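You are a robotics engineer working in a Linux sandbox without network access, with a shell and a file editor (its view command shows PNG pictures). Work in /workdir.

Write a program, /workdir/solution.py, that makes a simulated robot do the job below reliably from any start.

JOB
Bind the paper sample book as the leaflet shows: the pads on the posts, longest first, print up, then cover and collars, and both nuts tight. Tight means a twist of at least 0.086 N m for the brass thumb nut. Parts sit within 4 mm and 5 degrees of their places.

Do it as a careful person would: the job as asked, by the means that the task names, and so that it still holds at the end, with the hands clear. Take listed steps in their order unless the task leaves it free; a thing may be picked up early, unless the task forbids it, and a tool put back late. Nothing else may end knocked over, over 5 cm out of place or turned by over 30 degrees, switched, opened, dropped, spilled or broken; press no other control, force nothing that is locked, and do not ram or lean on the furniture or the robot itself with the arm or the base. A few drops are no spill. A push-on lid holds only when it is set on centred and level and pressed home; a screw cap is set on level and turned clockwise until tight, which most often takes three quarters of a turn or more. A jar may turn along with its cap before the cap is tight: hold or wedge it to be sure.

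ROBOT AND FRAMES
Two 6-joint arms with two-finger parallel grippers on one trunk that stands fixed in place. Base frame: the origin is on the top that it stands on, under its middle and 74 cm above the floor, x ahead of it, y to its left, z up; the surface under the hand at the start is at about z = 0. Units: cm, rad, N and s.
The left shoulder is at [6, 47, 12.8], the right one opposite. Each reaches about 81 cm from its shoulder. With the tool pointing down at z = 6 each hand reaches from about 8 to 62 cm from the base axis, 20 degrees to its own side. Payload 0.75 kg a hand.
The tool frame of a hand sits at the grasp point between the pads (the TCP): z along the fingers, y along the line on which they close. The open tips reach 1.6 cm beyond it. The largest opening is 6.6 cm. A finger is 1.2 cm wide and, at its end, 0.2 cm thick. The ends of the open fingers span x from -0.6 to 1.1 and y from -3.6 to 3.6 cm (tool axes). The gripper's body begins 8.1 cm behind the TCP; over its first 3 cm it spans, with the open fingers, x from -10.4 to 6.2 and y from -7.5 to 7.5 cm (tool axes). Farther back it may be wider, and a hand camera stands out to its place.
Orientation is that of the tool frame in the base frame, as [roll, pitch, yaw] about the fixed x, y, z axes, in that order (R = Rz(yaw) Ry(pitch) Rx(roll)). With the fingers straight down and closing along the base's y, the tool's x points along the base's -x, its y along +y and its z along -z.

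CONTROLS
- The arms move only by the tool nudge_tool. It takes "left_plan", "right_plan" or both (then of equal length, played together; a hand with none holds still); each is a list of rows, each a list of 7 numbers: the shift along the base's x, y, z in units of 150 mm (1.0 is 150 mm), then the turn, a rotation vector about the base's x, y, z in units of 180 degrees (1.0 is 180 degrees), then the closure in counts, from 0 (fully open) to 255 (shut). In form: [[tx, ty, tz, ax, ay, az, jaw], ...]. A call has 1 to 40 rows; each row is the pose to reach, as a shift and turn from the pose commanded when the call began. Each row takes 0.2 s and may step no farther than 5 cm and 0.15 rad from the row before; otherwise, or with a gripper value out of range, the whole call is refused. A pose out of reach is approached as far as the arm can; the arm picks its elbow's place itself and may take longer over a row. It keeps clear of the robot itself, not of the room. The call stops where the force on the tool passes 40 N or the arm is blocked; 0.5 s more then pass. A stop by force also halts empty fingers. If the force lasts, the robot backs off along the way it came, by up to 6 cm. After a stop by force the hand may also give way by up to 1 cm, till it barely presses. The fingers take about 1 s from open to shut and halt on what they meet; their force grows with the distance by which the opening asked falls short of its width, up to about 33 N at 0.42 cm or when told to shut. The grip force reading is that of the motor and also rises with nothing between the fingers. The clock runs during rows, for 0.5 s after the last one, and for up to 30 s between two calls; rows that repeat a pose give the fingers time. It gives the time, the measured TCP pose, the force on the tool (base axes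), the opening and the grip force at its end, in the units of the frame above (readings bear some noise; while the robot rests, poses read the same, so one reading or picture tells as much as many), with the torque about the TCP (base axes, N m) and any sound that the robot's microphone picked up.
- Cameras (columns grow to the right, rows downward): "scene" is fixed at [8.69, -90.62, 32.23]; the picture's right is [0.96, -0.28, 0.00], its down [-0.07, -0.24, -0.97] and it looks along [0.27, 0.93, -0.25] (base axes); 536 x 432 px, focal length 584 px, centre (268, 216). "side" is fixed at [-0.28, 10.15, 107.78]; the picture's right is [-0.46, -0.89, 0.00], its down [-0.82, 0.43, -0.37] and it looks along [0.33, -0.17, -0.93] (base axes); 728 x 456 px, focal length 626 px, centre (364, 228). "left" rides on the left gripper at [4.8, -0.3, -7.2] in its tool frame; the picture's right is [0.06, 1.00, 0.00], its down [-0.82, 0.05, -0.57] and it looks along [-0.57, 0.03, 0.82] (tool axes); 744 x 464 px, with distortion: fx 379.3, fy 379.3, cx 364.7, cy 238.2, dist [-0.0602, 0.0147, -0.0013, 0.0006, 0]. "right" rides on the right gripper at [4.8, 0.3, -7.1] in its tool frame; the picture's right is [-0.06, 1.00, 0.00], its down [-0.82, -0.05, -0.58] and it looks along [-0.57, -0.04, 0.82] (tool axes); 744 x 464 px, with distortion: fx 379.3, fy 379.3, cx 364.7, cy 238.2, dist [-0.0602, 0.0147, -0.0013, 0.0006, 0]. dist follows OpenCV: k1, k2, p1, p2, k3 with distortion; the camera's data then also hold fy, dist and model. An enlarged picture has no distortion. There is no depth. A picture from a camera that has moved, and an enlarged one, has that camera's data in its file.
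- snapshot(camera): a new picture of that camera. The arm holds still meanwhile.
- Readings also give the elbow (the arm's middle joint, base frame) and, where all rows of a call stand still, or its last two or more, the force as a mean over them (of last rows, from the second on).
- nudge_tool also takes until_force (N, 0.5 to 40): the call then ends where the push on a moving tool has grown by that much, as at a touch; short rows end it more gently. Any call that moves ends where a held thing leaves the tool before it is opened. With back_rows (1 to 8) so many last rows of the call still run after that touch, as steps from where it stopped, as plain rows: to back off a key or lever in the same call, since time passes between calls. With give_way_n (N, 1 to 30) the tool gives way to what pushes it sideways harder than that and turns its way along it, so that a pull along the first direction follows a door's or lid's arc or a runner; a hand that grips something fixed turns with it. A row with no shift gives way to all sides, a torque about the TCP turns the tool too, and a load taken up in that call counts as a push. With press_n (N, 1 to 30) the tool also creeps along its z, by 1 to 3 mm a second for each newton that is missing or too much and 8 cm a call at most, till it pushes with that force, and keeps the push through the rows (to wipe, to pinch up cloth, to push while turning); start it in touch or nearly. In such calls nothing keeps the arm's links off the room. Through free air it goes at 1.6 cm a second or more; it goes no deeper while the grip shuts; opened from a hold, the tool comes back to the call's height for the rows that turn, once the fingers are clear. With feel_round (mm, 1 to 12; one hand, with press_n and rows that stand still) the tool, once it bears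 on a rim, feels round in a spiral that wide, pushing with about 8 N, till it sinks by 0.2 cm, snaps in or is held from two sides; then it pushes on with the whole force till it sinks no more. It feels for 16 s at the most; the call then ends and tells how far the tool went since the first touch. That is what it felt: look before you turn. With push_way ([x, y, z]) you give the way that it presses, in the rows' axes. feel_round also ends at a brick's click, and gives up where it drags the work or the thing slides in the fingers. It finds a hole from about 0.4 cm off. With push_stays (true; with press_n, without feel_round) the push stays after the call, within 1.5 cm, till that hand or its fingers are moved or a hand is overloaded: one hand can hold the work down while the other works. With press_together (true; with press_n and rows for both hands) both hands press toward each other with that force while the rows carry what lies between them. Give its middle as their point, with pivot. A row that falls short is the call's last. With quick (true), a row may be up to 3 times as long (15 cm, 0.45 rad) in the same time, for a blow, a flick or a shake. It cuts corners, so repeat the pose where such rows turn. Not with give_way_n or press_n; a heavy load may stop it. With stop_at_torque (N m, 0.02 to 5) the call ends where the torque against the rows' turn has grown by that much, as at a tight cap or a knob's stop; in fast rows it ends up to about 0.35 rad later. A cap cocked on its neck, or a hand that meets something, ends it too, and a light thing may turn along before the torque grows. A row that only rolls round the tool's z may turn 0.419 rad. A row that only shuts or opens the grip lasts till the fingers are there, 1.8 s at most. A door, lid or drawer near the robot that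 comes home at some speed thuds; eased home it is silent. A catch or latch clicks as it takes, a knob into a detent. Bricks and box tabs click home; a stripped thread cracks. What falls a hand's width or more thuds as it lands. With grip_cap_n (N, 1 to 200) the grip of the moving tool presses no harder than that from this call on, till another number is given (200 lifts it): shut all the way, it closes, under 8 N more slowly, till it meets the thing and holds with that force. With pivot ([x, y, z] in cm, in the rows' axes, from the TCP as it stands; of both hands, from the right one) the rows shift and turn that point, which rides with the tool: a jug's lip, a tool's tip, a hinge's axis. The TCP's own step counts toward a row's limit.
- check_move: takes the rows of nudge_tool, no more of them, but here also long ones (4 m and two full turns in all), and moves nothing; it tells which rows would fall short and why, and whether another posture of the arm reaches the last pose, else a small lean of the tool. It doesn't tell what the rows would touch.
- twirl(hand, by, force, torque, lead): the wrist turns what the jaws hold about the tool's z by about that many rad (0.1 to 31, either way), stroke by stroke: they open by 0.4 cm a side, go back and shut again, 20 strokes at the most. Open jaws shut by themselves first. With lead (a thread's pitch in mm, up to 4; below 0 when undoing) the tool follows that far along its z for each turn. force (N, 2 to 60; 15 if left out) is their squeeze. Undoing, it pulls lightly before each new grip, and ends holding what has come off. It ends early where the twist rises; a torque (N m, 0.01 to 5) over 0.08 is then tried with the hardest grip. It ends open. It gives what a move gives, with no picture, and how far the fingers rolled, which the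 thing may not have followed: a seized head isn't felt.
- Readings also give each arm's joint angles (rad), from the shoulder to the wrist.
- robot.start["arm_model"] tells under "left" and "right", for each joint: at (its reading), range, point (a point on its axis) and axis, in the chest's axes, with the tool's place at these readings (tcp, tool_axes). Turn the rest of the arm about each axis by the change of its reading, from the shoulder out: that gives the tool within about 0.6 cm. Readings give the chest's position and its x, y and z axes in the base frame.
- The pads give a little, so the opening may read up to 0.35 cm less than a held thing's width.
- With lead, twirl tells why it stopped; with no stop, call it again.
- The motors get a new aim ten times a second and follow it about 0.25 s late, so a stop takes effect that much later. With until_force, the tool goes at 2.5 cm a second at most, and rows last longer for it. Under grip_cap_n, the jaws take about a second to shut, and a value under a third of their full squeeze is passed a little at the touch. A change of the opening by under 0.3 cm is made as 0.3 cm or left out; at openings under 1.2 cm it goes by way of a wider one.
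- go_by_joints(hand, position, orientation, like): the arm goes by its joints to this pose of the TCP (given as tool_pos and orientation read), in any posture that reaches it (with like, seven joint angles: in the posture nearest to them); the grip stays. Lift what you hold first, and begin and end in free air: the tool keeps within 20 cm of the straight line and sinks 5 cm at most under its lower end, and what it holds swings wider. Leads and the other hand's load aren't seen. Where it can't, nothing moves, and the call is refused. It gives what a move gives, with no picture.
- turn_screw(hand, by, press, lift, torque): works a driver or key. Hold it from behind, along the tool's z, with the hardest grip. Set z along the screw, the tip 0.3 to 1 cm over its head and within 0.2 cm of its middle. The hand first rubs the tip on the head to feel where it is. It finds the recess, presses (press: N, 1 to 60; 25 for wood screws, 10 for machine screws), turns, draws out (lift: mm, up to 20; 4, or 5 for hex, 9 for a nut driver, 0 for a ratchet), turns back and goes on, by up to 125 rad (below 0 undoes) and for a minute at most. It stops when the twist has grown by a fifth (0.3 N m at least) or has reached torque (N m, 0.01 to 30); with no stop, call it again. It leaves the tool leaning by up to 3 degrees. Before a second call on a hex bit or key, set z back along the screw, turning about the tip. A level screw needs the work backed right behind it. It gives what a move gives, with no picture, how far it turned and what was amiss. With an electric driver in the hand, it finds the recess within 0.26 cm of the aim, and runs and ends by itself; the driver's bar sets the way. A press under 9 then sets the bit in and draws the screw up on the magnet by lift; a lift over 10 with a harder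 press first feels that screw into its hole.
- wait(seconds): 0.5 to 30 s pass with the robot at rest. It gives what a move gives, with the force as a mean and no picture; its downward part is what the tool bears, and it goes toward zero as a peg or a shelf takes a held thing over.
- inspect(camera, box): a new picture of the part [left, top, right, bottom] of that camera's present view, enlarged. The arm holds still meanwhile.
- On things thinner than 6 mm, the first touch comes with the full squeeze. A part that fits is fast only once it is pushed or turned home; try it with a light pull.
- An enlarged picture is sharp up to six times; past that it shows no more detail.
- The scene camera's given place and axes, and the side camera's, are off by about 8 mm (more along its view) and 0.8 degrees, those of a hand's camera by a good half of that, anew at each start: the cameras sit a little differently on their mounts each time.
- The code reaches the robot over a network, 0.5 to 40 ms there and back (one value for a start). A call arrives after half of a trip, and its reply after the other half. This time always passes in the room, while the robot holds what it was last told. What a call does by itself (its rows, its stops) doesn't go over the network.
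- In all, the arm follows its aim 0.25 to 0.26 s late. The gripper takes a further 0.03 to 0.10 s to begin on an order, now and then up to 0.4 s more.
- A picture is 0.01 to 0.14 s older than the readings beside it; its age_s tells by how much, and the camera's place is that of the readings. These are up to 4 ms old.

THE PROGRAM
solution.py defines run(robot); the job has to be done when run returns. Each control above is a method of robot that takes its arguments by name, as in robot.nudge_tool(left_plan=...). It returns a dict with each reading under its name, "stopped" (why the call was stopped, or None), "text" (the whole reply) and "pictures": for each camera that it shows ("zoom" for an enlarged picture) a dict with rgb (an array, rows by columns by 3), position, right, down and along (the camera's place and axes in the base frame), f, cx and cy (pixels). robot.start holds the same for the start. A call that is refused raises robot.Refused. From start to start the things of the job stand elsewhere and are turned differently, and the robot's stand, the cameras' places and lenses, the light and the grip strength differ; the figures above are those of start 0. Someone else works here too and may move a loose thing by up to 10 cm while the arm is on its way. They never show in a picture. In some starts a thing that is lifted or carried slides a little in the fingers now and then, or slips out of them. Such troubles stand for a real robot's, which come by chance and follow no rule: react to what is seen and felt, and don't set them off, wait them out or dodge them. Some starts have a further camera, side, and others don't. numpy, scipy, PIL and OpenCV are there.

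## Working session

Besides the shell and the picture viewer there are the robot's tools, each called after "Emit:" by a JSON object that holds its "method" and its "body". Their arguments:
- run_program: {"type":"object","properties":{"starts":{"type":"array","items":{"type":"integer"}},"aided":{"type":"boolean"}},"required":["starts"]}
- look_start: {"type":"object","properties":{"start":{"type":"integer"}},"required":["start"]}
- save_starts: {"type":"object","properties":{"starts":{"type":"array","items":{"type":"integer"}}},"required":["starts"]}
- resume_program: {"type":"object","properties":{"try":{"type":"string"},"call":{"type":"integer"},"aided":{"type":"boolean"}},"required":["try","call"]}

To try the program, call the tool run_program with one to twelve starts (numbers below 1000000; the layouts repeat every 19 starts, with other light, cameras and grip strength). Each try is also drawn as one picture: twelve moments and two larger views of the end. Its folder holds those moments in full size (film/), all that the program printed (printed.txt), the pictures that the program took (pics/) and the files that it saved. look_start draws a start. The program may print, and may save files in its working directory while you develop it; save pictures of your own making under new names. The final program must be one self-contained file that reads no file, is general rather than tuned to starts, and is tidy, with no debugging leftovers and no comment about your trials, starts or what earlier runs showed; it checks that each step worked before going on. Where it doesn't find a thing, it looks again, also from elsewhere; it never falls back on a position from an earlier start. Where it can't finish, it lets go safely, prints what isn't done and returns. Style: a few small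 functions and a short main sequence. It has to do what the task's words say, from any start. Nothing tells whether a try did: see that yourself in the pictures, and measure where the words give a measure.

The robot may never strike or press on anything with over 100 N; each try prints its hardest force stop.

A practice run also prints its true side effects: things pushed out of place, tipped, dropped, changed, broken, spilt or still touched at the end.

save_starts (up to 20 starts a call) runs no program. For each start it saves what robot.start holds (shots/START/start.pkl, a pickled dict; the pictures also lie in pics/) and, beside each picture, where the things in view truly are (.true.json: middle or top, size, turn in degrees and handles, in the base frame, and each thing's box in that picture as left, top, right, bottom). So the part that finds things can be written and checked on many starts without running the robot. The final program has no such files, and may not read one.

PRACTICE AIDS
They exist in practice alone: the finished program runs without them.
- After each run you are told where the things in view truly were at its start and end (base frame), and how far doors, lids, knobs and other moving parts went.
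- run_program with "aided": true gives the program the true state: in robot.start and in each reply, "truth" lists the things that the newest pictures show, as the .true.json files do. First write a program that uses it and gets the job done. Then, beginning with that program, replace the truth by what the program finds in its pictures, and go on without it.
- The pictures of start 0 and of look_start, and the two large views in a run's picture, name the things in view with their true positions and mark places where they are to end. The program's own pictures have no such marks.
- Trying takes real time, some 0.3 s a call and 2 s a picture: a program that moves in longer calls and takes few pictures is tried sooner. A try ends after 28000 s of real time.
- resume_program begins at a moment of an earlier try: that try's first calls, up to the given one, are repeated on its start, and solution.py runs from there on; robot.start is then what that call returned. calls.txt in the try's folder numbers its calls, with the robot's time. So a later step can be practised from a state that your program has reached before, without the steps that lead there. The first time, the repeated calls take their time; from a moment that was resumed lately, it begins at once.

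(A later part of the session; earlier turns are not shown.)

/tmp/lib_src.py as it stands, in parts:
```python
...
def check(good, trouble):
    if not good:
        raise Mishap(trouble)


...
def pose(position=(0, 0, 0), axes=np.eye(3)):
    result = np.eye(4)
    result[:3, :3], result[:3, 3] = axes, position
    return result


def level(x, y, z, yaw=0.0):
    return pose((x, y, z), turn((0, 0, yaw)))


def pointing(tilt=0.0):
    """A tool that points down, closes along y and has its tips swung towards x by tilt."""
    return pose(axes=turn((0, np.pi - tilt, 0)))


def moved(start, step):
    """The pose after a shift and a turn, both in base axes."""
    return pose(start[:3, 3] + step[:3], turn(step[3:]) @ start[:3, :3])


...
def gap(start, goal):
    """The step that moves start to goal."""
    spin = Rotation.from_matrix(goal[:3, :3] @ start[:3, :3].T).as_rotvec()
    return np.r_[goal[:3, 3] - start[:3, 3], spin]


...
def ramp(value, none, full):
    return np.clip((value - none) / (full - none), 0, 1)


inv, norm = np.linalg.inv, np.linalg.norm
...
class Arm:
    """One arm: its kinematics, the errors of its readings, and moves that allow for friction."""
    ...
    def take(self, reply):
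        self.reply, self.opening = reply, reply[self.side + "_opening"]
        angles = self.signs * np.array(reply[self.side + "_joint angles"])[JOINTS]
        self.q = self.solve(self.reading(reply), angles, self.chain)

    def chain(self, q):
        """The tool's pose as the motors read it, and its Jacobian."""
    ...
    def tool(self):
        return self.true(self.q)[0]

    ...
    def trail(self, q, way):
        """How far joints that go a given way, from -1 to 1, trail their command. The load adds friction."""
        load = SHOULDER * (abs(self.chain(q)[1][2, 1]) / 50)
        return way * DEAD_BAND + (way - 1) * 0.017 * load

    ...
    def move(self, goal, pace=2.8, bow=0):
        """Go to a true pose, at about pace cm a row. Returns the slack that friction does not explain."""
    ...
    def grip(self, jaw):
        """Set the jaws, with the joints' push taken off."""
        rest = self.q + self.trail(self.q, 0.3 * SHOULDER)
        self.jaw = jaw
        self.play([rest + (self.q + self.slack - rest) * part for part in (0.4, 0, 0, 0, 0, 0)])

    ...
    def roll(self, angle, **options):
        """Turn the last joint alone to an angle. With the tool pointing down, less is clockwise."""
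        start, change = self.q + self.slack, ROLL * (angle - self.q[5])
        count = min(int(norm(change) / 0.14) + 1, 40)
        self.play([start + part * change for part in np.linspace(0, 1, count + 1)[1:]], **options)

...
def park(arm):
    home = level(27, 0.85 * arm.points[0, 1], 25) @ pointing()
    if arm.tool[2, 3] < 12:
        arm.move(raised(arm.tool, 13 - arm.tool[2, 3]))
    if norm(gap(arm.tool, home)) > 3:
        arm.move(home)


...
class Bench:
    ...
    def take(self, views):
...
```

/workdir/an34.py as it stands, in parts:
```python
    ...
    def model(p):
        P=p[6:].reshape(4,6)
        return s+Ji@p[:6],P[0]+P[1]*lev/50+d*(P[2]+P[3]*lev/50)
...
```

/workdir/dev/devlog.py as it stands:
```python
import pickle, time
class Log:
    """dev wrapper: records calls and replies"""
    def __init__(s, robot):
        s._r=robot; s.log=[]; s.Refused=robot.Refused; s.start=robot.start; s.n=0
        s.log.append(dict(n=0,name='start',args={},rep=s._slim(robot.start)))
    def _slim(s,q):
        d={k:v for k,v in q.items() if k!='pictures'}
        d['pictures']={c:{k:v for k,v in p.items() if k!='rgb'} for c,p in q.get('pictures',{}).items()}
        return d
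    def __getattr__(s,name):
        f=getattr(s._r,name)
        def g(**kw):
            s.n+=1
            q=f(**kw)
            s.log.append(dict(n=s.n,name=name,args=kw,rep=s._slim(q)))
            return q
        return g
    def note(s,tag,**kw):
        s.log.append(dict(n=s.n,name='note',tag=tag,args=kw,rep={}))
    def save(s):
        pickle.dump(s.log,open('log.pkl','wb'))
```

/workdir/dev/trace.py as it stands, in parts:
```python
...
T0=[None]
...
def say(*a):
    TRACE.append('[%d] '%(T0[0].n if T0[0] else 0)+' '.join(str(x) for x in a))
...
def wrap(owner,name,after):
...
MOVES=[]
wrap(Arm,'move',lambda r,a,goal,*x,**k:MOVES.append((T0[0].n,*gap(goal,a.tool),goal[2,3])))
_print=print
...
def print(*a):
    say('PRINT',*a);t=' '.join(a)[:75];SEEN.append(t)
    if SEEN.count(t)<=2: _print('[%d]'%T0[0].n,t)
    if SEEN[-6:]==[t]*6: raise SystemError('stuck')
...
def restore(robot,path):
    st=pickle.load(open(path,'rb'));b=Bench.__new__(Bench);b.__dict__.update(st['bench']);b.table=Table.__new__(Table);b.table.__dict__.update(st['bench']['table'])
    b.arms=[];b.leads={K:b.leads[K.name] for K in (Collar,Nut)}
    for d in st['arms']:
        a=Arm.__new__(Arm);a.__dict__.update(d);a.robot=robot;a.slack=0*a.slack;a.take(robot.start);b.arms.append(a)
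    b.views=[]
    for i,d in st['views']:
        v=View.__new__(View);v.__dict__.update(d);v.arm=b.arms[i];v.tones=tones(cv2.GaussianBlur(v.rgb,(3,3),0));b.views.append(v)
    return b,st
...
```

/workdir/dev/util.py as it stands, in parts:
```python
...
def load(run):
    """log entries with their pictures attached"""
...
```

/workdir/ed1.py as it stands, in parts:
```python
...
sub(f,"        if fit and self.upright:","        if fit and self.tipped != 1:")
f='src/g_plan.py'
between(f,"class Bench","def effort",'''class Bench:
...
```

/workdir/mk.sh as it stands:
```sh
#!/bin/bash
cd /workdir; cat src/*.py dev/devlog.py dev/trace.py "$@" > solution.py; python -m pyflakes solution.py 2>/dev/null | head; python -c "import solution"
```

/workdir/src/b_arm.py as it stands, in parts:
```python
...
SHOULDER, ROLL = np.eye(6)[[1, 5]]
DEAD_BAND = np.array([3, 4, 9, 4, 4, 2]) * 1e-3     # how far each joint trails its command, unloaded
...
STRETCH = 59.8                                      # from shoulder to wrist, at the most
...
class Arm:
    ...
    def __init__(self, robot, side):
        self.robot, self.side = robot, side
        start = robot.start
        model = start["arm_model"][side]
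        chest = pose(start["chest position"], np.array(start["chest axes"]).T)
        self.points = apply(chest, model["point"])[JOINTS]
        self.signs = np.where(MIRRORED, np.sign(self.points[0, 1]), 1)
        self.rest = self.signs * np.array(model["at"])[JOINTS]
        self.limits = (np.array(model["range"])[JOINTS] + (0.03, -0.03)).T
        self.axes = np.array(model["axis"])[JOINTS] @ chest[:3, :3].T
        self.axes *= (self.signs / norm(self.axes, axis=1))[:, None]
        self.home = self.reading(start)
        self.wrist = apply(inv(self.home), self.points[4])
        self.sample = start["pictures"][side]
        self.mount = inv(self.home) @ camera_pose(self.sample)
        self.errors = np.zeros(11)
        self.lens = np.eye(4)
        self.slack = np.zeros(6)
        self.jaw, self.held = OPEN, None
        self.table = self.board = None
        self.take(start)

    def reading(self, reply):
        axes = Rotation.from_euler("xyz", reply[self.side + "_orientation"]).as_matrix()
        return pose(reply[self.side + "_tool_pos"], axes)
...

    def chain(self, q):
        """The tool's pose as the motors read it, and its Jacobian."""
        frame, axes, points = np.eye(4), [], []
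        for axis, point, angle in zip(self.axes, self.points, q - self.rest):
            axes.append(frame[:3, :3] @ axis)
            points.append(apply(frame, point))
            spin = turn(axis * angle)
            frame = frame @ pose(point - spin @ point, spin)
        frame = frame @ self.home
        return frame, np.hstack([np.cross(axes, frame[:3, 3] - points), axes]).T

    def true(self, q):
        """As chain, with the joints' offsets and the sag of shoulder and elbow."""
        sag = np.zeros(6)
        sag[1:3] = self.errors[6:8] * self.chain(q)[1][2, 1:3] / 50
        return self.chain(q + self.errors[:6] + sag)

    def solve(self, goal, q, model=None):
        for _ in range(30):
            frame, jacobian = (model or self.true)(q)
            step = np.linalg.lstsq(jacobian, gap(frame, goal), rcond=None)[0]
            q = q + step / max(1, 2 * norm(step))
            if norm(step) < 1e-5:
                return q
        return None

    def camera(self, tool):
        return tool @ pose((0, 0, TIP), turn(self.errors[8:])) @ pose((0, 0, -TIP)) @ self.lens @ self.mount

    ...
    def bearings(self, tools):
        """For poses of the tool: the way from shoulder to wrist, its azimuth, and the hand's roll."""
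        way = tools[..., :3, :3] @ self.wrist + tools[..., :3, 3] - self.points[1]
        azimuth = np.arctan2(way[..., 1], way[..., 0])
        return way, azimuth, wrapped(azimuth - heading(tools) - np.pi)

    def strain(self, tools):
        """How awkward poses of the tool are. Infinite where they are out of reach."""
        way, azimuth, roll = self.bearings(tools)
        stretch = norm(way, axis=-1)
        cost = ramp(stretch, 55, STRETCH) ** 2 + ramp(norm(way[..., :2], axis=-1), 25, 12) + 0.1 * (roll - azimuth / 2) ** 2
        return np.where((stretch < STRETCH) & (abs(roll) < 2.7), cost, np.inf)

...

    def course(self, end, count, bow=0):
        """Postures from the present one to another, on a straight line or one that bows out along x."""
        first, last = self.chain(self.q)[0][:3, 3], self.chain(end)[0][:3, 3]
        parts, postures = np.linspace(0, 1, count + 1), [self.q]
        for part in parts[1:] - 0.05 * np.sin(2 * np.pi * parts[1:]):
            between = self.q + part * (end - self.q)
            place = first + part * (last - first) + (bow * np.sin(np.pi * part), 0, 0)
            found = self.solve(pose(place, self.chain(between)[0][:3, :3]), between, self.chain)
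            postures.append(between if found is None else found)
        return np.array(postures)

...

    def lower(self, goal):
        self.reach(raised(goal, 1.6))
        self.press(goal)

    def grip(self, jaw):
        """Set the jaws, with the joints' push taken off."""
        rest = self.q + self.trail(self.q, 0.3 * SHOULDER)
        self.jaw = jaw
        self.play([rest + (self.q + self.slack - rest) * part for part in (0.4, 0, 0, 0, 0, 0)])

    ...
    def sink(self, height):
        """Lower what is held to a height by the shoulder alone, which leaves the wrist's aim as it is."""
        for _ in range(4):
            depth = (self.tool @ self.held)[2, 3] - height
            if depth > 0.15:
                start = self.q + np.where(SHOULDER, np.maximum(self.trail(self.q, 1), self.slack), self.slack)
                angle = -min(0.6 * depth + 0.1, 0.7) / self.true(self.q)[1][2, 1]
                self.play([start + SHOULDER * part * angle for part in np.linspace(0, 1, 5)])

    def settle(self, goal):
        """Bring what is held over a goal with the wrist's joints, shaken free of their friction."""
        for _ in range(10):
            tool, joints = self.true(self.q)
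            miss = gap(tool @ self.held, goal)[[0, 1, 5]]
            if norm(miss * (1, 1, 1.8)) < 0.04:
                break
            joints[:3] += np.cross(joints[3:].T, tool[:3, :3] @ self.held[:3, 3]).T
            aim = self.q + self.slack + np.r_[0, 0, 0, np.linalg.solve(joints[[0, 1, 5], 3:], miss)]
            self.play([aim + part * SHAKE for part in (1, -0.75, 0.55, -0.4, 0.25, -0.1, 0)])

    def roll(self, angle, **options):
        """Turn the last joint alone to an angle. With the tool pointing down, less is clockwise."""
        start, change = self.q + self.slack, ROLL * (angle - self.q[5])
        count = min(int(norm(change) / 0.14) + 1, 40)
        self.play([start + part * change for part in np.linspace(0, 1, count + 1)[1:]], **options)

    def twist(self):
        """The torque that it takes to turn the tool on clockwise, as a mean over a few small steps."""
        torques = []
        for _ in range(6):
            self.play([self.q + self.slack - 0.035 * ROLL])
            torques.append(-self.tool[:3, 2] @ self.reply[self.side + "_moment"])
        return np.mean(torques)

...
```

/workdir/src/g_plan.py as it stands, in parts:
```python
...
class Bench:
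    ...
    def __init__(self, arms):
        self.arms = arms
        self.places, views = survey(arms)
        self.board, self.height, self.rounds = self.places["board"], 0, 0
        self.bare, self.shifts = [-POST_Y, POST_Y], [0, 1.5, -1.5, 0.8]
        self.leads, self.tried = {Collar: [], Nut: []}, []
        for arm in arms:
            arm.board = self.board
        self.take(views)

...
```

```bash
cd /workdir && grep -n "twirl\|go_by" runs/019_start40/calls.txt | head; python - <<'E'
import pickle
L=pickle.load(open('runs/019_start40/log.pkl','rb'))
for e in L:
    if e['name'] in('twirl','go_by_joints'): print(e['n'],e['args'],e['rep']['text'][:420].replace('\n',' | '))
E
cat dev/test6.py | head -40; cat dev/sub.py; cat ed1.py | head -12
```

```text
512:512 843.5 s twirl
514:514 932.8 s twirl
516:516 1013.9 s twirl
518:518 1066.5 s twirl
520:520 1068.6 s twirl
1 {'hand': 'left', 'by': 9.4, 'force': 15, 'torque': 0.11, 'lead': 0.8} time: 843.5 | left_tool_pos: [40.99, 11.85, 10.6] | left_orientation: [-3.077, 0.019, -0.241] | left_wrist_force: [-0.6, 1.4, 0.0] | left_mean force: [-1.96, 1.75, -0.43] | left_moment: [0.13, 0.12, 0.02] | left_opening: 4.38 | left_grip_force: 0.1 | left_joint angles: [0.805, 0.559, 0.0, 1.166, -0.045, 1.468, -2.573] | left_elbow: [20.49, 31.9, 35.1] | right_tool_pos: [27.46, -40.82, 25.09] | right_orientation: [-3.07, 0.0, 3.035] | right_
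3 {'hand': 'left', 'by': 9.4, 'force': 15, 'torque': 0.11, 'lead': 0.8} time: 932.8 | left_tool_pos: [40.97, 11.9, 9.34] | left_orientation: [-3.067, 0.011, -0.344] | left_wrist_force: [4.2, -2.3, 5.8] | left_mean force: [3.88, -2.09, 4.65] | left_moment: [-0.02, 0.1, 0.07] | left_opening: 6.55 | left_grip_force: 0.0 | left_joint angles: [0.812, 0.559, 0.0, 1.208, -0.063, 1.419, -2.663] | left_elbow: [20.4, 31.8, 35.1] | right_tool_pos: [27.46, -40.82, 25.09] | right_orientation: [-3.07, 0.0, 3.035] | right_wri
5 {'hand': 'left', 'by': 9.4, 'force': 15, 'torque': 0.11, 'lead': 0.8} time: 1013.9 | left_tool_pos: [40.9, 11.84, 10.03] | left_orientation: [-3.06, 0.019, -0.386] | left_wrist_force: [-2.4, 2.9, 0.9] | left_mean force: [-1.7, 2.23, 1.15] | left_moment: [-0.14, -0.08, 0.01] | left_opening: 6.6 | left_grip_force: 0.0 | left_joint angles: [0.815, 0.56, 0.0, 1.182, -0.068, 1.452, -2.704] | left_elbow: [20.4, 31.69, 34.99] | right_tool_pos: [27.46, -40.82, 25.09] | right_orientation: [-3.07, 0.0, 3.035] | right_w
7 {'hand': 'left', 'by': 9.4, 'force': 15, 'torque': 0.11, 'lead': 0.8} time: 1066.5 | left_tool_pos: [40.84, 11.59, 10.76] | left_orientation: [-3.082, -0.077, 0.675] | left_wrist_force: [-0.5, 0.3, -0.3] | left_mean force: [-0.27, 0.05, 0.27] | left_moment: [-0.08, -0.01, 0.0] | left_opening: 0.0 | left_grip_force: 26.1 | left_joint angles: [0.826, 0.562, 0.0, 1.154, -0.082, 1.478, -1.63] | left_elbow: [20.31, 31.51, 35.0] | right_tool_pos: [27.46, -40.82, 25.09] | right_orientation: [-3.07, 0.0, 3.035] | rig
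9 {'hand': 'left', 'by': 9.4, 'force': 15, 'torque': 0.11, 'lead': 0.8} time: 1068.6 | left_tool_pos: [40.84, 11.6, 10.75] | left_orientation: [-3.082, -0.077, 0.675] | left_wrist_force: [-0.8, -0.5, -0.6] | left_mean force: [-0.02, 0.04, 0.15] | left_moment: [-0.07, -0.01, -0.01] | left_opening: 0.0 | left_grip_force: 26.0 | left_joint angles: [0.826, 0.564, 0.0, 1.154, -0.082, 1.48, -1.63] | left_elbow: [20.31, 31.51, 35.0] | right_tool_pos: [27.46, -40.82, 25.09] | right_orientation: [-3.07, 0.0, 3.035] | ri

ROLL=np.eye(6)[5]
def main(robot):
    bench,st=restore(robot,'/workdir/st40_tight.pkl')
    arm=bench.arms[0];part=Nut();place=st['place']
    for k in range(24):
        z=arm.chain(arm.q)[0][:3,2]*0.035/np.pi;m=[]
        for j in range(4):
            arm.take(robot.nudge_tool(left_plan=[[0,0,0,*z,255]]));m.append(arm.reply['left_moment'])
        say(k,arm.q[5].round(2),np.round(np.array(m)@arm.chain(arm.q)[0][:3,2]*-1,2),np.mean(np.array(m)@arm.chain(arm.q)[0][:3,2]*-1).round(3))
    arm.grip(150);arm.move(raised(arm.tool,3))
    part.fit(arm.look(place[:3,3],3),place)
def sub(f,a,b):
    s=open(f).read(); assert s.count(a)==1,(f,a,s.count(a)); open(f,'w').write(s.replace(a,b))
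from dev.sub import sub
import re
def between(f,a,b,new):
    s=open(f).read();i=s.index(a);j=s.index(b,i) if b else len(s);open(f,'w').write(s[:i]+new+s[j:])
f='src/b_arm.py'
sub(f,'''        """Command a series of postures."""''','''        """Command a series of postures. The slack is what the joints then lack of the last one."""''')
sub(f,"self.slack = np.clip(aims[-1] - self.q, self.trail(self.q, -1), self.trail(self.q, 1))","self.slack = aims[-1] - self.q")
between(f,"    def move(self","    def reach(",'''    def move(self, goal, pace=2.8, bow=0):
        """Go to a true pose, at about pace cm a row. Returns the slack that friction does not explain."""
        end = self.posture(goal)
        rough = [self.chain(q)[0] for q in self.course(end, 10, bow)]
        steps = norm(np.reshape([gap(a, b) for a, b in zip(rough, rough[1:])], (10, 2, 3)), axis=2)
```

```bash
cd /workdir && cp -r src src_v5 && cat > dev/exp4.py <<'E'

def main(robot):
    arms=[Arm(robot,s) for s in('left','right')]
    for a in arms:
        r=robot.start;s=a.side
        rep=robot.go_by_joints(hand=s,position=r[s+'_tool_pos'],orientation=r[s+'_orientation'],like=r[s+'_joint angles'])
        say(rep['text'][:900]);cmd=a.q.copy();a.take(rep);a.slack=cmd-a.q;say(s,'slack',(1e3*a.slack).round())
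    def play(self,aims,**o):
        here=self.chain(self.cmd)[0]
        rows=[[*map(float,gap(here,self.chain(aim)[0])/np.repeat([15,np.pi],3)),self.jaw] for aim in aims]
        q0=self.q
        self.take(self.robot.nudge_tool(**{self.side+'_plan':rows},**o));self.cmd=aims[-1];self.slack=self.cmd-self.q
        say(self.side,'dq',(1e3*(self.q-q0)).round(),'slack',(1e3*self.slack).round(),'lo %.0f'%(1e3*self.trail(self.q,-1)[1]),self.tool[:3,3].round(2),'el %.2f'%self.q[2],self.reply['stopped'] or '')
    for a in arms: a.cmd=a.q+a.slack
    Arm.play=play
    for a in arms: park(a)
    for a in arms:
        y=np.sign(a.points[0,1])
        for x,yy,z in [(30,30,20),(30,30,23),(30,30,20),(33,30,20),(30,30,20),(30,27,20),(30,30,20),(15,10,14),(15,10,16),(15,10,14),(36,1.8,14),(37,1.8,14),(36,1.8,14),(36,1.8,12),(36,1.8,14),(36,1.8,12)]:
            a.move(level(x,y*yy,z)@pointing())
        for z in (1,-1,1):
            a.roll(2.7*z);a.grip(150)
        a.roll(0);park(a)
E
./mk.sh dev/exp4.py
```

```text
(no output)
```

Emit:
{"method": "run_program", "body": {"starts": [95]}}

```text
start 95: the program ran to its end; ended at 134 s after 54 calls; force stops 0; side effects: none; picture: runs/028_start95/film.png
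truly, at the start (base frame, cm): black sample pad middle [32.1, -36.9, 1.7], turned -86.0 degrees; purple sample pad middle [35.9, 43.2, 1.7], turned -106.0 degrees; blue sample pad middle [31.2, 26.6, 1.7], turned -106.0 degrees; teal sample pad middle [30.9, -19.7, 1.7], turned -86.0 degrees; green sample pad middle [33.5, 34.9, 1.7], turned -106.0 degrees; yellow sample pad middle [30.3, -11.2, 1.7], turned -86.0 degrees; orange sample pad middle [31.5, -28.3, 1.7], turned -86.0 degrees; red sample pad middle [28.8, 18.3, 1.7], turned -106.0 degrees; pink sample pad middle [46.6, 23.1, 1.7], turned -90.0 degrees; leather cover middle [46.6, 14.5, 1.7], turned -90.0 degrees; steel collar middle [46.6, -6.0, 0.3], turned -32.0 degrees; steel collar middle [15.8, -6.3, 0.3], turned -169.0 degrees; brass thumb nut middle [50.4, -6.5, 0.6], turned -52.0 degrees; brass thumb nut middle [41.1, -45.1, 0.6], turned -133.0 degrees; back board middle [31.3, 0.0, 4.4], turned -90.0 degrees; ribbed rest middle [46.6, 18.8, 0.7], turned -90.0 degrees
truly, at the end (base frame, cm): black sample pad middle [32.1, -36.9, 1.7], turned -86.0 degrees; purple sample pad middle [35.9, 43.2, 1.7], turned -106.0 degrees; blue sample pad middle [31.2, 26.6, 1.7], turned -106.0 degrees; teal sample pad middle [30.9, -19.7, 1.7], turned -86.0 degrees; green sample pad middle [33.5, 34.9, 1.7], turned -106.0 degrees; yellow sample pad middle [30.3, -11.2, 1.7], turned -86.0 degrees; orange sample pad middle [31.5, -28.3, 1.7], turned -86.0 degrees; red sample pad middle [28.8, 18.3, 1.7], turned -106.0 degrees; pink sample pad middle [46.6, 23.1, 1.7], turned -90.0 degrees; leather cover middle [46.6, 14.5, 1.7], turned -90.0 degrees; steel collar middle [46.6, -6.0, 0.3], turned -32.0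 degrees; steel collar middle [15.8, -6.3, 0.3], turned -169.0 degrees; brass thumb nut middle [50.4, -6.5, 0.6], turned -52.0 degrees; brass thumb nut middle [41.1, -45.1, 0.6], turned -133.0 degrees; ribbed rest middle [32.3, 30.7, 0.7], turned -106.0 degrees; ribbed rest middle [31.2, -24.0, 0.7], turned -86.0 degrees
```

```bash
cd /workdir && cut -c1-700 runs/028_start95/trace.txt | sed 's/  */ /g'
```

```text
[1] time: 0.8
left_tool_pos: [35.43, 2.63, 20.93]
left_orientation: [3.126, -0.01, 3.141]
left_wrist_force: [-2.3, 2.7, -0.3]
left_moment: [-0.05, -0.03, 0.02]
left_opening: 6.6
left_grip_force: 0.1
left_joint angles: [0.986, 0.86, 0.0, 0.26, 0.0, 2.04, 0.984]
left_elbow: [20.7, 24.79, 27.79]
right_tool_pos: [28.53, -21.03, 31.46]
right_orientation: [-3.134, -0.005, -3.14]
right_wrist_force: [0.3, -0.1, -0.1]
right_moment: [-0.01, 0.0, -0.03]
right_opening: 6.6
right_grip_force: 0.1
right_joint angles: [0.857, -0.003, 0.0, 1.285, 0.0, 1.871, 0.853]
right_elbow: [9.81, -42.61, 42.78]
chest position: [-0.0, 0.01, 12.82]
chest axes: [[1.0, 0.0, 0.0], [0.0, 1.0, 0.0], [0.0, 0.0, 1.0]]
[1] left slack [ 0. -13. 5. -0. -7. 1.]
[2] time: 1.5
left_tool_pos: [35.44, 2.62, 20.9]
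left_orientation: [3.126, -0.01, 3.141]
left_wrist_force: [0.7, -0.6, 2.0]
left_moment: [0.17, 0.08, -0.01]
left_opening: 6.6
left_grip_force: 0.1
left_joint angles: [0.986, 0.862, 0.0, 0.258, 0.0, 2.04, 0.984]
left_elbow: [20.7, 24.79, 27.79]
right_tool_pos: [28.53, -21.03, 31.45]
right_orientation: [-3.134, -0.005, -3.14]
right_wrist_force: [-0.5, 0.2, 1.7]
right_moment: [0.05, -0.03, 0.0]
right_opening: 6.6
right_grip_force: 0.0
right_joint angles: [0.857, -0.003, 0.0, 1.285, 0.0, 1.871, 0.853]
right_elbow: [9.81, -42.61, 42.78]
chest position: [-0.0, 0.01, 12.82]
chest axes: [[1.0, 0.0, 0.0], [0.0, 1.0, 0.0], [0.0, 0.0, 1.0]]
[2] right slack [ 0. 1. -1. 0. 0. 0.]
[3] left dq [ -667. -1301. 1659. 2. -366. -664.] slack [ 1. -18. 1. -6. -0. 1.] lo -19 [26.79 40.09 24.79] el 1.94 
[4] right dq [ 531. -439. 659. -5. -215. 530.] slack [ 5. -26. 1. -0. -2. 3.] lo -19 [ 26.95 -39.83 24.59] el 1.94 
[5] left dq [ 296. 245. -43. -4. -209. 291.] slack [ 4. 3. -16. -2. 1. 7.] lo -24 [29.99 30.1 19.74] el 1.90 
[6] left dq [ 4. -3. -97. 2. 104. 4.] slack [ 0. -29. -14. 4. 5. 3.] lo -24 [29.93 29.95 22.72] el 1.80 
[7] left dq [ -5. 9. 92. 2. -97. 2.] slack [-1. -4. 6. -2. -6. 1.] lo -24 [29.96 30.06 19.69] el 1.90 
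[8] left dq [-51. 74. -78. -6. -3. -52.] slack [ -4. 4. -18. -1. 3. -5.] lo -26 [32.89 30.1 19.74] el 1.82 
[9] left dq [ 55. -80. 88. 2. -1. 50.] slack [ 1. -25. -4. 5. 5. 4.] lo -24 [29.76 30.13 19.56] el 1.91 
[10] left dq [ 80. 62. -71. 4. 8. 82.] slack [ -0. -0. -12. 1. -1. -0.] lo -25 [29.8 26.97 19.78] el 1.84 
[11] left dq [-78. -63. 67. -9. -3. -72.] slack [ -7. -25. -0. 2. -7. -10.] lo -24 [29.79 30.16 19.7 ] el 1.90 
[12] left dq [ 715. 323. -168. 6. -156. 713.] slack [ -0. -4. -10. 4. -8. -3.] lo -30 [14.86 10.08 13.68] el 1.73 
[13] left dq [ 0. -15. -51. 4. 65. -3.] slack [ -6. -38. -8. -0. -2. -4.] lo -30 [14.78 10. 15.75] el 1.68 
[14] left dq [ -4. 13. 57. -8. -68. -2.] slack [-3. -1. 2. -0. -6. -2.] lo -30 [15.03 10.24 13.6 ] el 1.74 
[15] left dq [-350. 619. -975. 6. 358. -348.] slack [ 0. -3. -18. 2. 4. -1.] lo -41 [36.01 2. 13.34] el 0.76 
[16] left dq [-12. 33. -61. -8. 26. -15.] slack [ -3. 1. -23. 2. 8. -1.] lo -41 [36.99 1.98 13.38] el 0.70 
[17] left dq [ 18. -29. 54. 4. -19. 20.] slack [ -0. -52. 7. 5. -11. -2.] lo -41 [35.79 1.87 13.35] el 0.76 
[18] left dq [ -4. -8. 76. 4. -73. -4.] slack [ -2. -50. 8. 1. -10. -3.] lo -41 [35.91 1.91 11.49] el 0.83 
[19] left dq [ 0. 4. -80. -5. 69. -4.] slack [ 3. -48. -8. -2. 1. 1.] lo -41 [36.04 1.87 13.67] el 0.75 
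[20] left dq [ 2. -3. 82. 4. -71. 3.] slack [ 2. -51. 6. 2. -8. 2.] lo -41 [35.83 1.87 11.36] el 0.84 
[21] left dq [ 2. -3. 8. 3. -2. 1714.] slack [ 0. -37. -2. -0. -2. 5.] lo -41 [35.67 1.92 11.3 ] el 0.84 
[21] roll 2.7 [35.67 1.92 11.3 ] [5.6, -7.1, 0.9] [0.19, 0.07, -0.01] 
[22] left dq [-0. 2. 1. 1. 0. 2.] slack [ 0. -14. -1. -1. -0. -2.] lo -41 [35.66 1.95 11.15] el 0.85 
[23] left dq [-0.000e+00 2.000e+00 7.000e+00 2.000e+00 0.000e+00 -5.394e+03] slack [ 1. -16. -8. -3. -0. -7.] lo -41 [35.54 2.07 10.82] el 0.85 
[23] roll -2.69 [35.54 2.07 10.82] [-1.5, 3.0, -0.6] [0.04, -0.01, -0.01] 
[24] left dq [ 0. 1. 0. -3. 2. -2.] slack [ -0. -13. -0. 3. -2. 2.] lo -41 [35.56 2.14 10.75] el 0.85 
[25] left dq [ 0.000e+00 -2.000e+00 1.000e+01 2.000e+00 -7.000e+00 5.392e+03] slack [ -0. -11. -11. 1. 5. 7.] lo -41 [35.49 2.15 10.56] el 0.86 
[25] roll 2.7 [35.49 2.15 10.56] [-4.0, 5.3, -1.1] [-0.06, -0.01, -0.04] 
[26] left dq [ 0. 2. -4. -1. 3. 2.] slack [ -0. -14. 4. 1. -3. -2.] lo -41 [35.49 2.14 10.55] el 0.86 
[27] left dq [-2.000e+00 -1.000e+00 9.000e+00 1.000e+00 -5.000e+00 -2.699e+03] slack [ 1. -13. -5. 0. 2. -1.] lo -40 [35.47 2.23 10.31] el 0.87 
[27] roll -0.0 [35.47 2.23 10.31] [-0.7, 1.4, -0.8] [-0.04, -0.05, -0.01] 
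[28] left dq [ 0. 3. -71. -0. 80. -2.] slack [ 1. -19. -33. 1. 16. 5.] lo -40 [35.35 2.38 12.27] el 0.80 
[29] left dq [ -661. -1186. 1148. -9. -5. 328.] slack [ -6. -19. -1. -1. 3. -5.] lo -19 [26.83 40.03 24.71] el 1.95 
[30] right dq [-293. 242. -52. 8. -195. -291.] slack [-0. -3. -8. -0. -7. -2.] lo -24 [ 30. -30. 19.83] el 1.89 
[31] right dq [ 1. -6. -93. -4. 104. -3.] slack [ 5. -31. -9. -4. -3. 1.] lo -24 [ 29.91 -30.01 22.78] el 1.80 
[32] right dq [ 0. -1. 102. -2. -106. 0.] slack [ 5. -10. 1. -2. -6. 5.] lo -24 [ 29.76 -30.06 19.77] el 1.90 
[33] right dq [ 57. 89. -92. 5. 4. 54.] slack [ 2. -3. -9. 1. -1. 5.] lo -26 [ 33.03 -30.07 19.79] el 1.81 
[34] right dq [-55. -83. 93. -7. -12. -51.] slack [ -3. -29. -0. -0. 2. -2.] lo -24 [ 29.91 -29.98 19.57] el 1.90 
[35] right dq [-77. 65. -75. 5. 14. -78.] slack [-4. -7. -4. 3. -3. -3.] lo -25 [ 30.08 -27.01 19.81] el 1.83 
[36] right dq [ 72. -63. 75. -1. -10. 74.] slack [ 8. -31. -1. -4. -2. 6.] lo -24 [ 29.8 -29.95 19.5 ] el 1.90 
[37] right dq [-709. 312. -165. -4. -150. -708.] slack [ -5. 2. -15. 3. -9. -6.] lo -30 [ 14.92 -10.25 13.75] el 1.74 
[38] right dq [ -1. -10. -50. 7. 59. -3.] slack [ -3. -38. -13. 1. 4. -3.] lo -30 [ 15.05 -10.09 15.59] el 1.69 
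[39] right dq [ -2. 14. 55. -7. -66. -3.] slack [-1. -2. -1. 0. -1. -1.] lo -30 [ 14.8 -10.19 13.46] el 1.74 
[40] right dq [ 349. 614. -971. 7. 357. 349.] slack [ 3. 1. -26. 1. 10. 1.] lo -41 [35.95 -1.97 13.36] el 0.77 
[41] right dq [ 14. 38. -70. -3. 31. 13.] slack [ 4. -1. -22. -4. 9. 4.] lo -41 [36.88 -1.85 13.35] el 0.70 
[42] right dq [-14. -30. 64. -4. -23. -13.] slack [ -3. -52. -2. -0. -6. -2.] lo -41 [35.82 -1.94 13.08] el 0.77 
[43] right dq [ -0. -7. 77. 9. -72. 0.] slack [ -3. -51. -1. -2. -5. -2.] lo -41 [35.95 -2.05 11.17] el 0.84 
[44] right dq [ -1. 2. -86. -11. 71. -0.] slack [ 0. -23. -12. 2. 4. -2.] lo -41 [35.84 -1.75 13.65] el 0.76 
[45] right dq [ 3. -4. 92. 7. -76. -2.] slack [ 1. -48. -8. 3. -0. -0.] lo -41 [35.95 -2.09 11.12] el 0.85 
[46] right dq [ 1.000e+00 -5.000e+00 -1.000e+00 2.000e+00 -2.000e+00 3.677e+03] slack [ 0. -36. -6. 1. 2. 8.] lo -41 [36.08 -2.05 11.43] el 0.85 
[46] roll 2.69 [36.08 -2.05 11.43] [1.8, 2.6, -1.5] [0.07, -0.05, -0.02] 
[47] right dq [ 0. -2. 18. -1. -10. 1.] slack [ -0. -10. -18. 1. 10. -1.] lo -41 [35.99 -2.18 10.99] el 0.87 
[48] right dq [ 0.000e+00 4.000e+00 -1.300e+01 1.000e+00 1.500e+01 -5.386e+03] slack [ -1. -14. -4. 0. -5. -9.] lo -41 [35.99 -2.24 11.17] el 0.85 
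[48] roll -2.69 [35.99 -2.24 11.17] [-3.4, -6.0, -1.5] [0.06, -0.05, 0.02] 
[49] right dq [-0. 1. 5. 3. 1. -5.] slack [ 0. -13. -5. -3. -1. 5.] lo -41 [35.96 -2.37 10.96] el 0.86 
[50] right dq [-0.000e+00 0.000e+00 2.000e+00 -3.000e+00 -4.000e+00 5.393e+03] slack [ 0. -13. -7. -0. 3. 10.] lo -41 [35.94 -2.3 10.88] el 0.86 
[50] roll 2.7 [35.94 -2.3 10.88] [-1.7, -1.9, 0.6] [0.11, -0.11, 0.0] 
[51] right dq [-0. 1. -1. 2. 3. 4.] slack [ 0. -13. 1. -2. -3. -4.] lo -41 [35.94 -2.35 10.84] el 0.86 
[52] right dq [-0.000e+00 1.000e+00 9.000e+00 -2.000e+00 -2.000e+00 -2.695e+03] slack [ 1. -14. -8. -0. -1. -9.] lo -40 [35.83 -2.47 10.51] el 0.87 
[52] roll 0.0 [35.83 -2.47 10.51] [-6.0, -8.9, -2.8] [0.12, -0.09, 0.03] 
[53] right dq [ 1. 0. -74. 2. 81. -2.] slack [ -0. -16. -22. -2. 8. 2.] lo -40 [35.8 -2.64 12.72] el 0.79 
[54] right dq [ 664. -1181. 1153. -8. -8. -321.] slack [ -3. -18. -2. 2. 3. -2.] lo -19 [ 26.8 -40.1 24.68] el 1.95 
```

```bash
cd /workdir && cat > ed2.py <<'E'
from dev.sub import sub
def between(f,a,b,new):
    s=open(f).read();i=s.index(a);j=s.index(b,i) if b else len(s);open(f,'w').write(s[:i]+new+s[j:])
f='src/b_arm.py'
s=open('src/a_base.py').read();print(s[-900:])
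E
python ed2.py; head -20 src/b_arm.py
```

```text
 in base axes."""
    return pose(start[:3, 3] + step[:3], turn(step[3:]) @ start[:3, :3])


def raised(start, height):
    return pose((0, 0, height)) @ start


def gap(start, goal):
    """The step that moves start to goal."""
    spin = Rotation.from_matrix(goal[:3, :3] @ start[:3, :3].T).as_rotvec()
    return np.r_[goal[:3, 3] - start[:3, 3], spin]


def apply(frame, points):
    return np.asarray(points, float) @ frame[:3, :3].T + frame[:3, 3]


def spread(frames, points):
    """As apply, for an array of frames."""
    return points @ np.swapaxes(frames[..., :3, :3], -1, -2) + frames[..., None, :3, 3]


def heading(frame):
    return np.arctan2(frame[..., 1, 0], frame[..., 0, 0])


def wrapped(angle):
    return (angle + np.pi) % (2 * np.pi) - np.pi


def ramp(value, none, full):
    return np.clip((value - none) / (full - none), 0, 1)


inv, norm = np.linalg.inv, np.linalg.norm



# ---------------------------------------------------------------- arms

JOINTS = [0, 1, 3, 4, 5, 6]
MIRRORED = [1, 0, 0, 1, 0, 1]                       # joints that count the other way on the right arm
SHOULDER, ROLL = np.eye(6)[[1, 5]]
DEAD_BAND = np.array([3, 4, 9, 4, 4, 2]) * 1e-3     # how far each joint trails its command, unloaded
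SHAKE = np.array([0, 0, 0, 18, 18, 10]) * 1e-3
OPEN, SHUT = 0, 255
TIP = 1.6                                           # the fingertips, beyond the tool's origin
STRETCH = 59.8                                      # from shoulder to wrist, at the most


def camera_pose(picture):
    axes = np.array([picture["right"], picture["down"], picture["along"]]).T
    return pose(picture["position"], Rotation.from_matrix(axes).as_matrix())


class Arm:
    """One arm: its kinematics, the errors of its readings, and moves that allow for friction."""
```

```bash
cd /workdir && cat > ed2.py <<'E'
from dev.sub import sub
def between(f,a,b,new):
    s=open(f).read();i=s.index(a);j=s.index(b,i) if b else len(s);open(f,'w').write(s[:i]+new+s[j:])
f='src/b_arm.py'
between(f,'DEAD_BAND =','SHAKE =','''DEAD_BAND = np.array([3, 3, 3, 4, 4, 3]) * 1e-3     # how far each joint trails its command, unloaded
DROOP = np.array([0, 21, 8, 0, 0, 0]) * 1e-3        # and how much a load at 50 cm adds, in sag and in friction
''')
sub(f,'''STRETCH = 59.8                                      # from shoulder to wrist, at the most
''','''EASY, STRETCH, LEAN = 58.6, 59.9, 1.7               # the wrist's reach: at ease, at most, and what leaning saves
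''')
sub(f,'''        self.slack = np.zeros(6)
''','')
sub(f,'''        self.take(start)

''','''        self.take(start)
        self.command = self.q

''')
between(f,'    def chain(self','        frame, axes','''    def anchor(self):
        """Command the very pose that is read, so that the later steps start from a known one."""
        self.command = self.q
        position, orientation, like = (self.reply[self.side + key] for key in ("_tool_pos", "_orientation", "_joint angles"))
        self.take(self.robot.go_by_joints(hand=self.side, position=position, orientation=orientation, like=like))

    def chain(self, q):
        """The tool's pose as the motors read it, and its Jacobian."""
''')
between(f,'    def solve(self','    def camera(self','''    def solve(self, goal, guess, model):
        """The joint angles for a pose, or the guess if there are none."""
        q = guess
        for _ in range(30):
            frame, jacobian = model(q)
            step = np.linalg.lstsq(jacobian, gap(frame, goal), rcond=None)[0]
            q = q + step / max(1, 2 * norm(step))
            if norm(step) < 1e-5:
                return q
        return guess

''')
between(f,'        cost = ramp(stretch','    def course(self','''        cost = ramp(stretch, 55, 62) ** 2 * 2.1 + ramp(norm(way[..., :2], axis=-1), 25, 12) + 0.1 * (roll - azimuth / 2) ** 2
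        return np.where((stretch < EASY + LEAN + 0.5) & (abs(roll) < 2.7), cost, np.inf)

    def posture(self, goal):
        """The joint angles that come nearest to a true pose. Far out, the hand leans towards the shoulder."""
        way, azimuth, roll = self.bearings(goal)
        lean = np.clip(norm(way) - EASY, 0, LEAN) / norm(self.wrist) * np.array([np.sin(azimuth), -np.cos(azimuth), 0])
        goal = moved(goal @ pose((0, 0, 1)), np.r_[0, 0, 0, lean]) @ pose((0, 0, -1))
        way = self.bearings(goal)[0]
        goal = pose((*way[:2] * min(np.sqrt(STRETCH ** 2 - way[2] ** 2) / norm(way[:2]) - 1, 0), 0)) @ goal
        q = self.solve(goal, np.array([-azimuth, 0.3, 1.5, 0, 1.3, -roll]), self.true)
        check(norm(gap(self.true(q)[0], goal)) < 0.01, "a pose is out of reach")
        return np.clip(q, *self.limits)

    def trail(self, q, way):
        """How far joints that go a given way, from -1 to 1, trail their command."""
        return way * DEAD_BAND + (way - 1) * DROOP * abs(self.chain(q)[1][2]) / 50

    def play(self, aims, **options):
        """Command a series of postures."""
        here = self.chain(self.command)[0]
        rows = [[*map(float, gap(here, self.chain(aim)[0]) / np.repeat([15, np.pi], 3)), self.jaw] for aim in aims]
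        self.take(self.robot.nudge_tool(**{self.side + "_plan": rows}, **options))
        stopped = self.reply["stopped"]
        self.command = self.q if stopped else aims[-1]
        check(not stopped or "torque" in stopped, stopped)

''')
sub(f,'''            found = self.solve(pose(place, self.chain(between)[0][:3, :3]), between, self.chain)
            postures.append(between if found is None else found)
''','''            postures.append(self.solve(pose(place, self.chain(between)[0][:3, :3]), between, self.chain))
''')
between(f,'    def move(self','    def lower(self','''    def move(self, goal, pace=2.8, bow=0):
        """Go to a true pose, at about pace cm a row. A joint that trails more than its due is led by that much more."""
        end = self.posture(goal)
        rough = [self.chain(q)[0] for q in self.course(end, 10, bow)]
        steps = norm(np.reshape([gap(a, b) for a, b in zip(rough, rough[1:])], (10, 2, 3)), axis=2)
        postures = self.course(end, int(10 * (steps / (1.25 * pace, 0.1)).max()) + 2, bow)
        slack, low, high = self.command - self.q, self.trail(self.q, -1), self.trail(self.q, 1)
        way, excess = 2 * ramp(slack, low, high) - 1, slack - np.clip(slack, low, high)
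        aims = []
        for q, step in zip(postures, np.diff([2 * postures[0] - postures[1], *postures], axis=0)):
            way = np.clip(way + np.clip(step / 5e-4, -1, 1), -1, 1)
            aims.append(q + self.trail(q, way) + (excess + way * abs(excess)) / 2)
        self.play([*aims, aims[-1]][:40])
        if len(aims) > 39:
            self.move(goal, pace)

    def reach(self, goal, within=0.25):
        goal = self.true(self.posture(goal))[0]
        for _ in range(4):
            self.move(goal)
            if norm(gap(self.tool, goal) * [1, 1, 1, 10, 10, 10]) < within:
                break

    def press(self, goal):
        """Go gently down to a pose, or until the hand rests on something."""
        for _ in range(4):
            height = self.tool[2, 3]
            self.move(goal, 0.7)
            if not goal[2, 3] + 0.08 < self.tool[2, 3] < height - 0.05:
                break

''')
sub(f,"(self.q + self.slack - rest)","(self.command - rest)")
sub(f,"start = self.q + np.where(SHOULDER, np.maximum(self.trail(self.q, 1), self.slack), self.slack)","start = self.command + SHOULDER * np.maximum(self.q + DEAD_BAND - self.command, 0)")
sub(f,"aim = self.q + self.slack + np.r_","aim = self.command + np.r_")
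sub(f,"start, change = self.q + self.slack, ROLL","start, change = self.command, ROLL")
sub(f,"self.play([self.q + self.slack - 0.035 * ROLL])","self.play([self.command - 0.035 * ROLL])")
sub('src/g_plan.py','''        self.arms = arms
''','''        self.arms = arms
        for arm in arms:
            park(arm)
            arm.anchor()
''')
sub('dev/trace.py',"a.slack=0*a.slack;a.take(robot.start);","a.take(robot.start);a.anchor();")
sub('dev/trace.py',"wrap(Arm,'move',lambda r,a,goal,*x,**k:MOVES.append((T0[0].n,*gap(goal,a.tool),goal[2,3])))","""_move=Arm.move
def move(a,goal,*x,**k):
    q0,c0=a.q,a.command;_move(a,goal,*x,**k)
    MOVES.append((T0[0].n,*gap(a.true(a.posture(goal))[0],a.tool),goal[2,3],*(a.q-q0),*(a.command-a.q),*abs(a.chain(a.q)[1][2,1:3]),a.q[2],a.side=='left',*(c0-q0)))
Arm.move=move""")
E
python ed2.py; grep -n "slack\|solve(" src/*.py; ./mk.sh
```

```text
src/b_arm.py:52:        self.q = self.solve(self.reading(reply), angles, self.chain)
src/b_arm.py:77:    def solve(self, goal, guess, model):
src/b_arm.py:115:        q = self.solve(goal, np.array([-azimuth, 0.3, 1.5, 0, 1.3, -roll]), self.true)
src/b_arm.py:139:            postures.append(self.solve(pose(place, self.chain(between)[0][:3, :3]), between, self.chain))
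src/b_arm.py:148:        slack, low, high = self.command - self.q, self.trail(self.q, -1), self.trail(self.q, 1)
src/b_arm.py:149:        way, excess = 2 * ramp(slack, low, high) - 1, slack - np.clip(slack, low, high)
src/b_arm.py:205:            aim = self.command + np.r_[0, 0, 0, np.linalg.solve(joints[[0, 1, 5], 3:], miss)]
src/c_view.py:53:        self.q = arm.solve(camera_pose(picture) @ inv(arm.mount), arm.q, arm.chain)
src/c_view.py:175:                self.pose = moved(self.pose, -np.linalg.solve(self.information + prior, pull))
src/d_things.py:131:        step = -np.linalg.solve(normal, pull)
```

Emit:
{"method": "run_program", "body": {"starts": [95,91,90]}}

```text
start 95: the program ran to its end; ended at 1780 s after 1246 calls; force stops 0; side effects: none; picture: runs/029_start95/film.png
truly, at the start (base frame, cm): black sample pad middle [32.1, -36.9, 1.7], turned -86.0 degrees; purple sample pad middle [35.9, 43.2, 1.7], turned -106.0 degrees; blue sample pad middle [31.2, 26.6, 1.7], turned -106.0 degrees; teal sample pad middle [30.9, -19.7, 1.7], turned -86.0 degrees; green sample pad middle [33.5, 34.9, 1.7], turned -106.0 degrees; yellow sample pad middle [30.3, -11.2, 1.7], turned -86.0 degrees; orange sample pad middle [31.5, -28.3, 1.7], turned -86.0 degrees; red sample pad middle [28.8, 18.3, 1.7], turned -106.0 degrees; pink sample pad middle [46.6, 23.1, 1.7], turned -90.0 degrees; leather cover middle [46.6, 14.5, 1.7], turned -90.0 degrees; steel collar middle [46.6, -6.0, 0.3], turned -32.0 degrees; steel collar middle [15.8, -6.3, 0.3], turned -169.0 degrees; brass thumb nut middle [50.4, -6.5, 0.6], turned -52.0 degrees; brass thumb nut middle [41.1, -45.1, 0.6], turned -133.0 degrees; back board middle [31.3, 0.0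, 4.4], turned -90.0 degrees; ribbed rest middle [46.6, 18.8, 0.7], turned -90.0 degrees
truly, at the end (base frame, cm): black sample pad middle [31.7, 0.1, 1.3], turned -90.0 degrees; purple sample pad middle [32.4, 0.1, 1.9], turned -91.0 degrees; blue sample pad middle [33.2, 0.3, 2.5], turned -92.0 degrees; teal sample pad middle [33.9, 0.1, 3.1], turned -91.0 degrees; green sample pad middle [34.6, 0.1, 3.7], turned -91.0 degrees; yellow sample pad middle [35.4, 0.1, 4.3], turned -91.0 degrees; orange sample pad middle [36.1, 0.1, 4.9], turned -91.0 degrees; red sample pad middle [36.9, 0.0, 5.5], turned -91.0 degrees; pink sample pad middle [37.6, -0.1, 6.0], turned -89.0 degrees; leather cover middle [38.4, -0.1, 6.6], turned -88.0 degrees; steel collar middle [40.4, 1.8, 7.2], turned -66.0 degrees; steel collar middle [40.5, -1.8, 7.1], turned 114.0 degrees; brass thumb nut middle [50.4, -6.5, 0.6], turned -52.0 degrees; brass thumb nut middle [40.5, -1.8, 8.0], turned 35.0 degrees; ribbed rest middle [32.3, 30.7, 0.7], turned -106.0 degrees; ribbed rest middle [31.2, -24.1, 0.7], turned -86.0 degrees
[473] nut: the fingers missed it
[586] nut: the fingers missed it
[667] nut: stopped in row 1 (right hand): the held thing left the tool; the comma
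[811] nut: stopped in row 1 (right hand): the held thing left the tool; the comma
[1195] nut: stopped in row 6 (right hand): the held thing left the tool; the comma
[1246] Not done: nut, nut

start 91: the program ran to its end; ended at 1459 s after 799 calls; force stops 0; side effects: none; picture: runs/029_start91/film.png
truly, at the start (base frame, cm): black sample pad middle [29.9, -42.5, 1.7], turned -98.0 degrees; purple sample pad middle [25.8, 37.8, 1.7], turned -109.0 degrees; blue sample pad middle [20.1, 21.5, 1.7], turned -109.0 degrees; teal sample pad middle [32.3, -25.5, 1.7], turned -98.0 degrees; green sample pad middle [23.0, 29.7, 1.7], turned -109.0 degrees; yellow sample pad middle [33.5, -16.9, 1.7], turned -98.0 degrees; orange sample pad middle [31.1, -34.0, 1.7], turned -98.0 degrees; red sample pad middle [17.3, 13.4, 1.7], turned -109.0 degrees; pink sample pad middle [41.7, 24.8, 1.7], turned -97.0 degrees; leather cover middle [40.6, 16.3, 1.7], turned -97.0 degrees; steel collar middle [53.5, -36.6, 0.3], turned -66.0 degrees; steel collar middle [48.4, 0.6, 0.3], turned 144.0 degrees; brass thumb nut middle [40.0, -32.4, 0.6], turned 32.0 degrees; brass thumb nut middle [20.5, -28.6, 0.6], turned 115.0 degrees; back board middle [31.3, 0.0, 4.4], turned -90.0 degrees; ribbed rest middle [31.7, -29.7, 0.7], turned -98.0 degrees
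truly, at the end (base frame, cm): black sample pad middle [31.6, 0.0, 1.3], turned -90.0 degrees; purple sample pad middle [32.4, 0.0, 1.9], turned -90.0 degrees; blue sample pad middle [33.2, 0.0, 2.5], turned -90.0 degrees; teal sample pad middle [33.9, 0.2, 3.1], turned -90.0 degrees; green sample pad middle [34.7, 0.1, 3.7], turned -90.0 degrees; yellow sample pad middle [35.4, 0.2, 4.3], turned -91.0 degrees; orange sample pad middle [36.1, 0.2, 4.9], turned -91.0 degrees; red sample pad middle [36.9, 0.3, 5.5], turned -92.0 degrees; pink sample pad middle [37.6, 0.1, 6.1], turned -91.0 degrees; leather cover middle [38.4, 0.2, 6.6], turned -91.0 degrees; steel collar middle [40.5, -1.7, 7.1], turned -139.0 degrees; steel collar middle [40.4, 1.9, 7.1], turned 117.0 degrees; brass thumb nut middle [40.5, -1.7, 8.0], turned -38.0 degrees; brass thumb nut middle [40.5, 1.9, 8.0], turned 66.0 degrees; ribbed rest middle [21.5, 25.6, 0.7], turned -109.0 degrees; ribbed rest middle [31.8, -29.7, 0.7], turned -98.0 degrees
[145] green pad: stopped in row 6 (left hand): the held thing left the tool; the 
[420] collar: it is not where it was seen
[586] nut: the fingers missed it
[598] nut: the fingers missed it
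[799] The book is bound.

start 90: the program ran to its end; ended at 1097 s after 599 calls; force stops 0; side effects: none; picture: runs/029_start90/film.png
truly, at the start (base frame, cm): black sample pad middle [27.5, -39.7, 1.7], turned -96.0 degrees; purple sample pad middle [23.9, 36.8, 1.7], turned -72.0 degrees; blue sample pad middle [29.1, 20.4, 1.7], turned -72.0 degrees; teal sample pad middle [29.4, -22.6, 1.7], turned -96.0 degrees; green sample pad middle [26.5, 28.6, 1.7], turned -72.0 degrees; yellow sample pad middle [30.3, -14.1, 1.7], turned -96.0 degrees; orange sample pad middle [28.4, -31.2, 1.7], turned -96.0 degrees; red sample pad middle [31.7, 12.2, 1.7], turned -72.0 degrees; pink sample pad middle [44.7, 20.7, 1.7], turned -95.0 degrees; leather cover middle [43.9, 12.1, 1.7], turned -95.0 degrees; steel collar middle [43.1, -8.8, 0.3], turned 44.0 degrees; steel collar middle [52.1, 6.3, 0.3], turned 34.0 degrees; brass thumb nut middle [27.3, -7.4, 0.6], turned -165.0 degrees; brass thumb nut middle [35.0, -6.6, 0.6], turned 114.0 degrees; back board middle [31.3, 0.0, 4.4], turned -90.0 degrees; ribbed rest middle [28.9, -26.9, 0.7], turned -96.0 degrees
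truly, at the end (base frame, cm): black sample pad middle [31.7, 0.0, 1.3], turned -90.0 degrees; purple sample pad middle [32.5, -0.1, 1.9], turned -90.0 degrees; blue sample pad middle [33.2, -0.1, 2.5], turned -90.0 degrees; teal sample pad middle [34.1, -0.1, 3.1], turned -90.0 degrees; green sample pad middle [34.8, -0.1, 3.7], turned -90.0 degrees; yellow sample pad middle [35.5, -0.1, 4.3], turned -90.0 degrees; orange sample pad middle [36.3, -0.1, 4.9], turned -90.0 degrees; red sample pad middle [37.0, -0.1, 5.5], turned -90.0 degrees; pink sample pad middle [37.7, -0.1, 6.1], turned -89.0 degrees; leather cover middle [38.4, -0.1, 6.6], turned -90.0 degrees; steel collar middle [40.5, -1.9, 7.2], turned 41.0 degrees; steel collar middle [40.5, 1.7, 7.2], turned 51.0 degrees; brass thumb nut middle [27.3, -7.4, 0.6], turned -165.0 degrees; brass thumb nut middle [40.5, -1.8, 8.1], turned -155.0 degrees; back board middle [31.3, 0.0, 4.4], turned -90.0 degrees; ribbed rest middle [44.3, 16.4, 0.7], turned -95.0 degrees
[43] black pad: stopped in row 6 (right hand): the held thing left the tool; the
[495] nut: the fingers missed it
[516] nut: the fingers missed it
stuck
```

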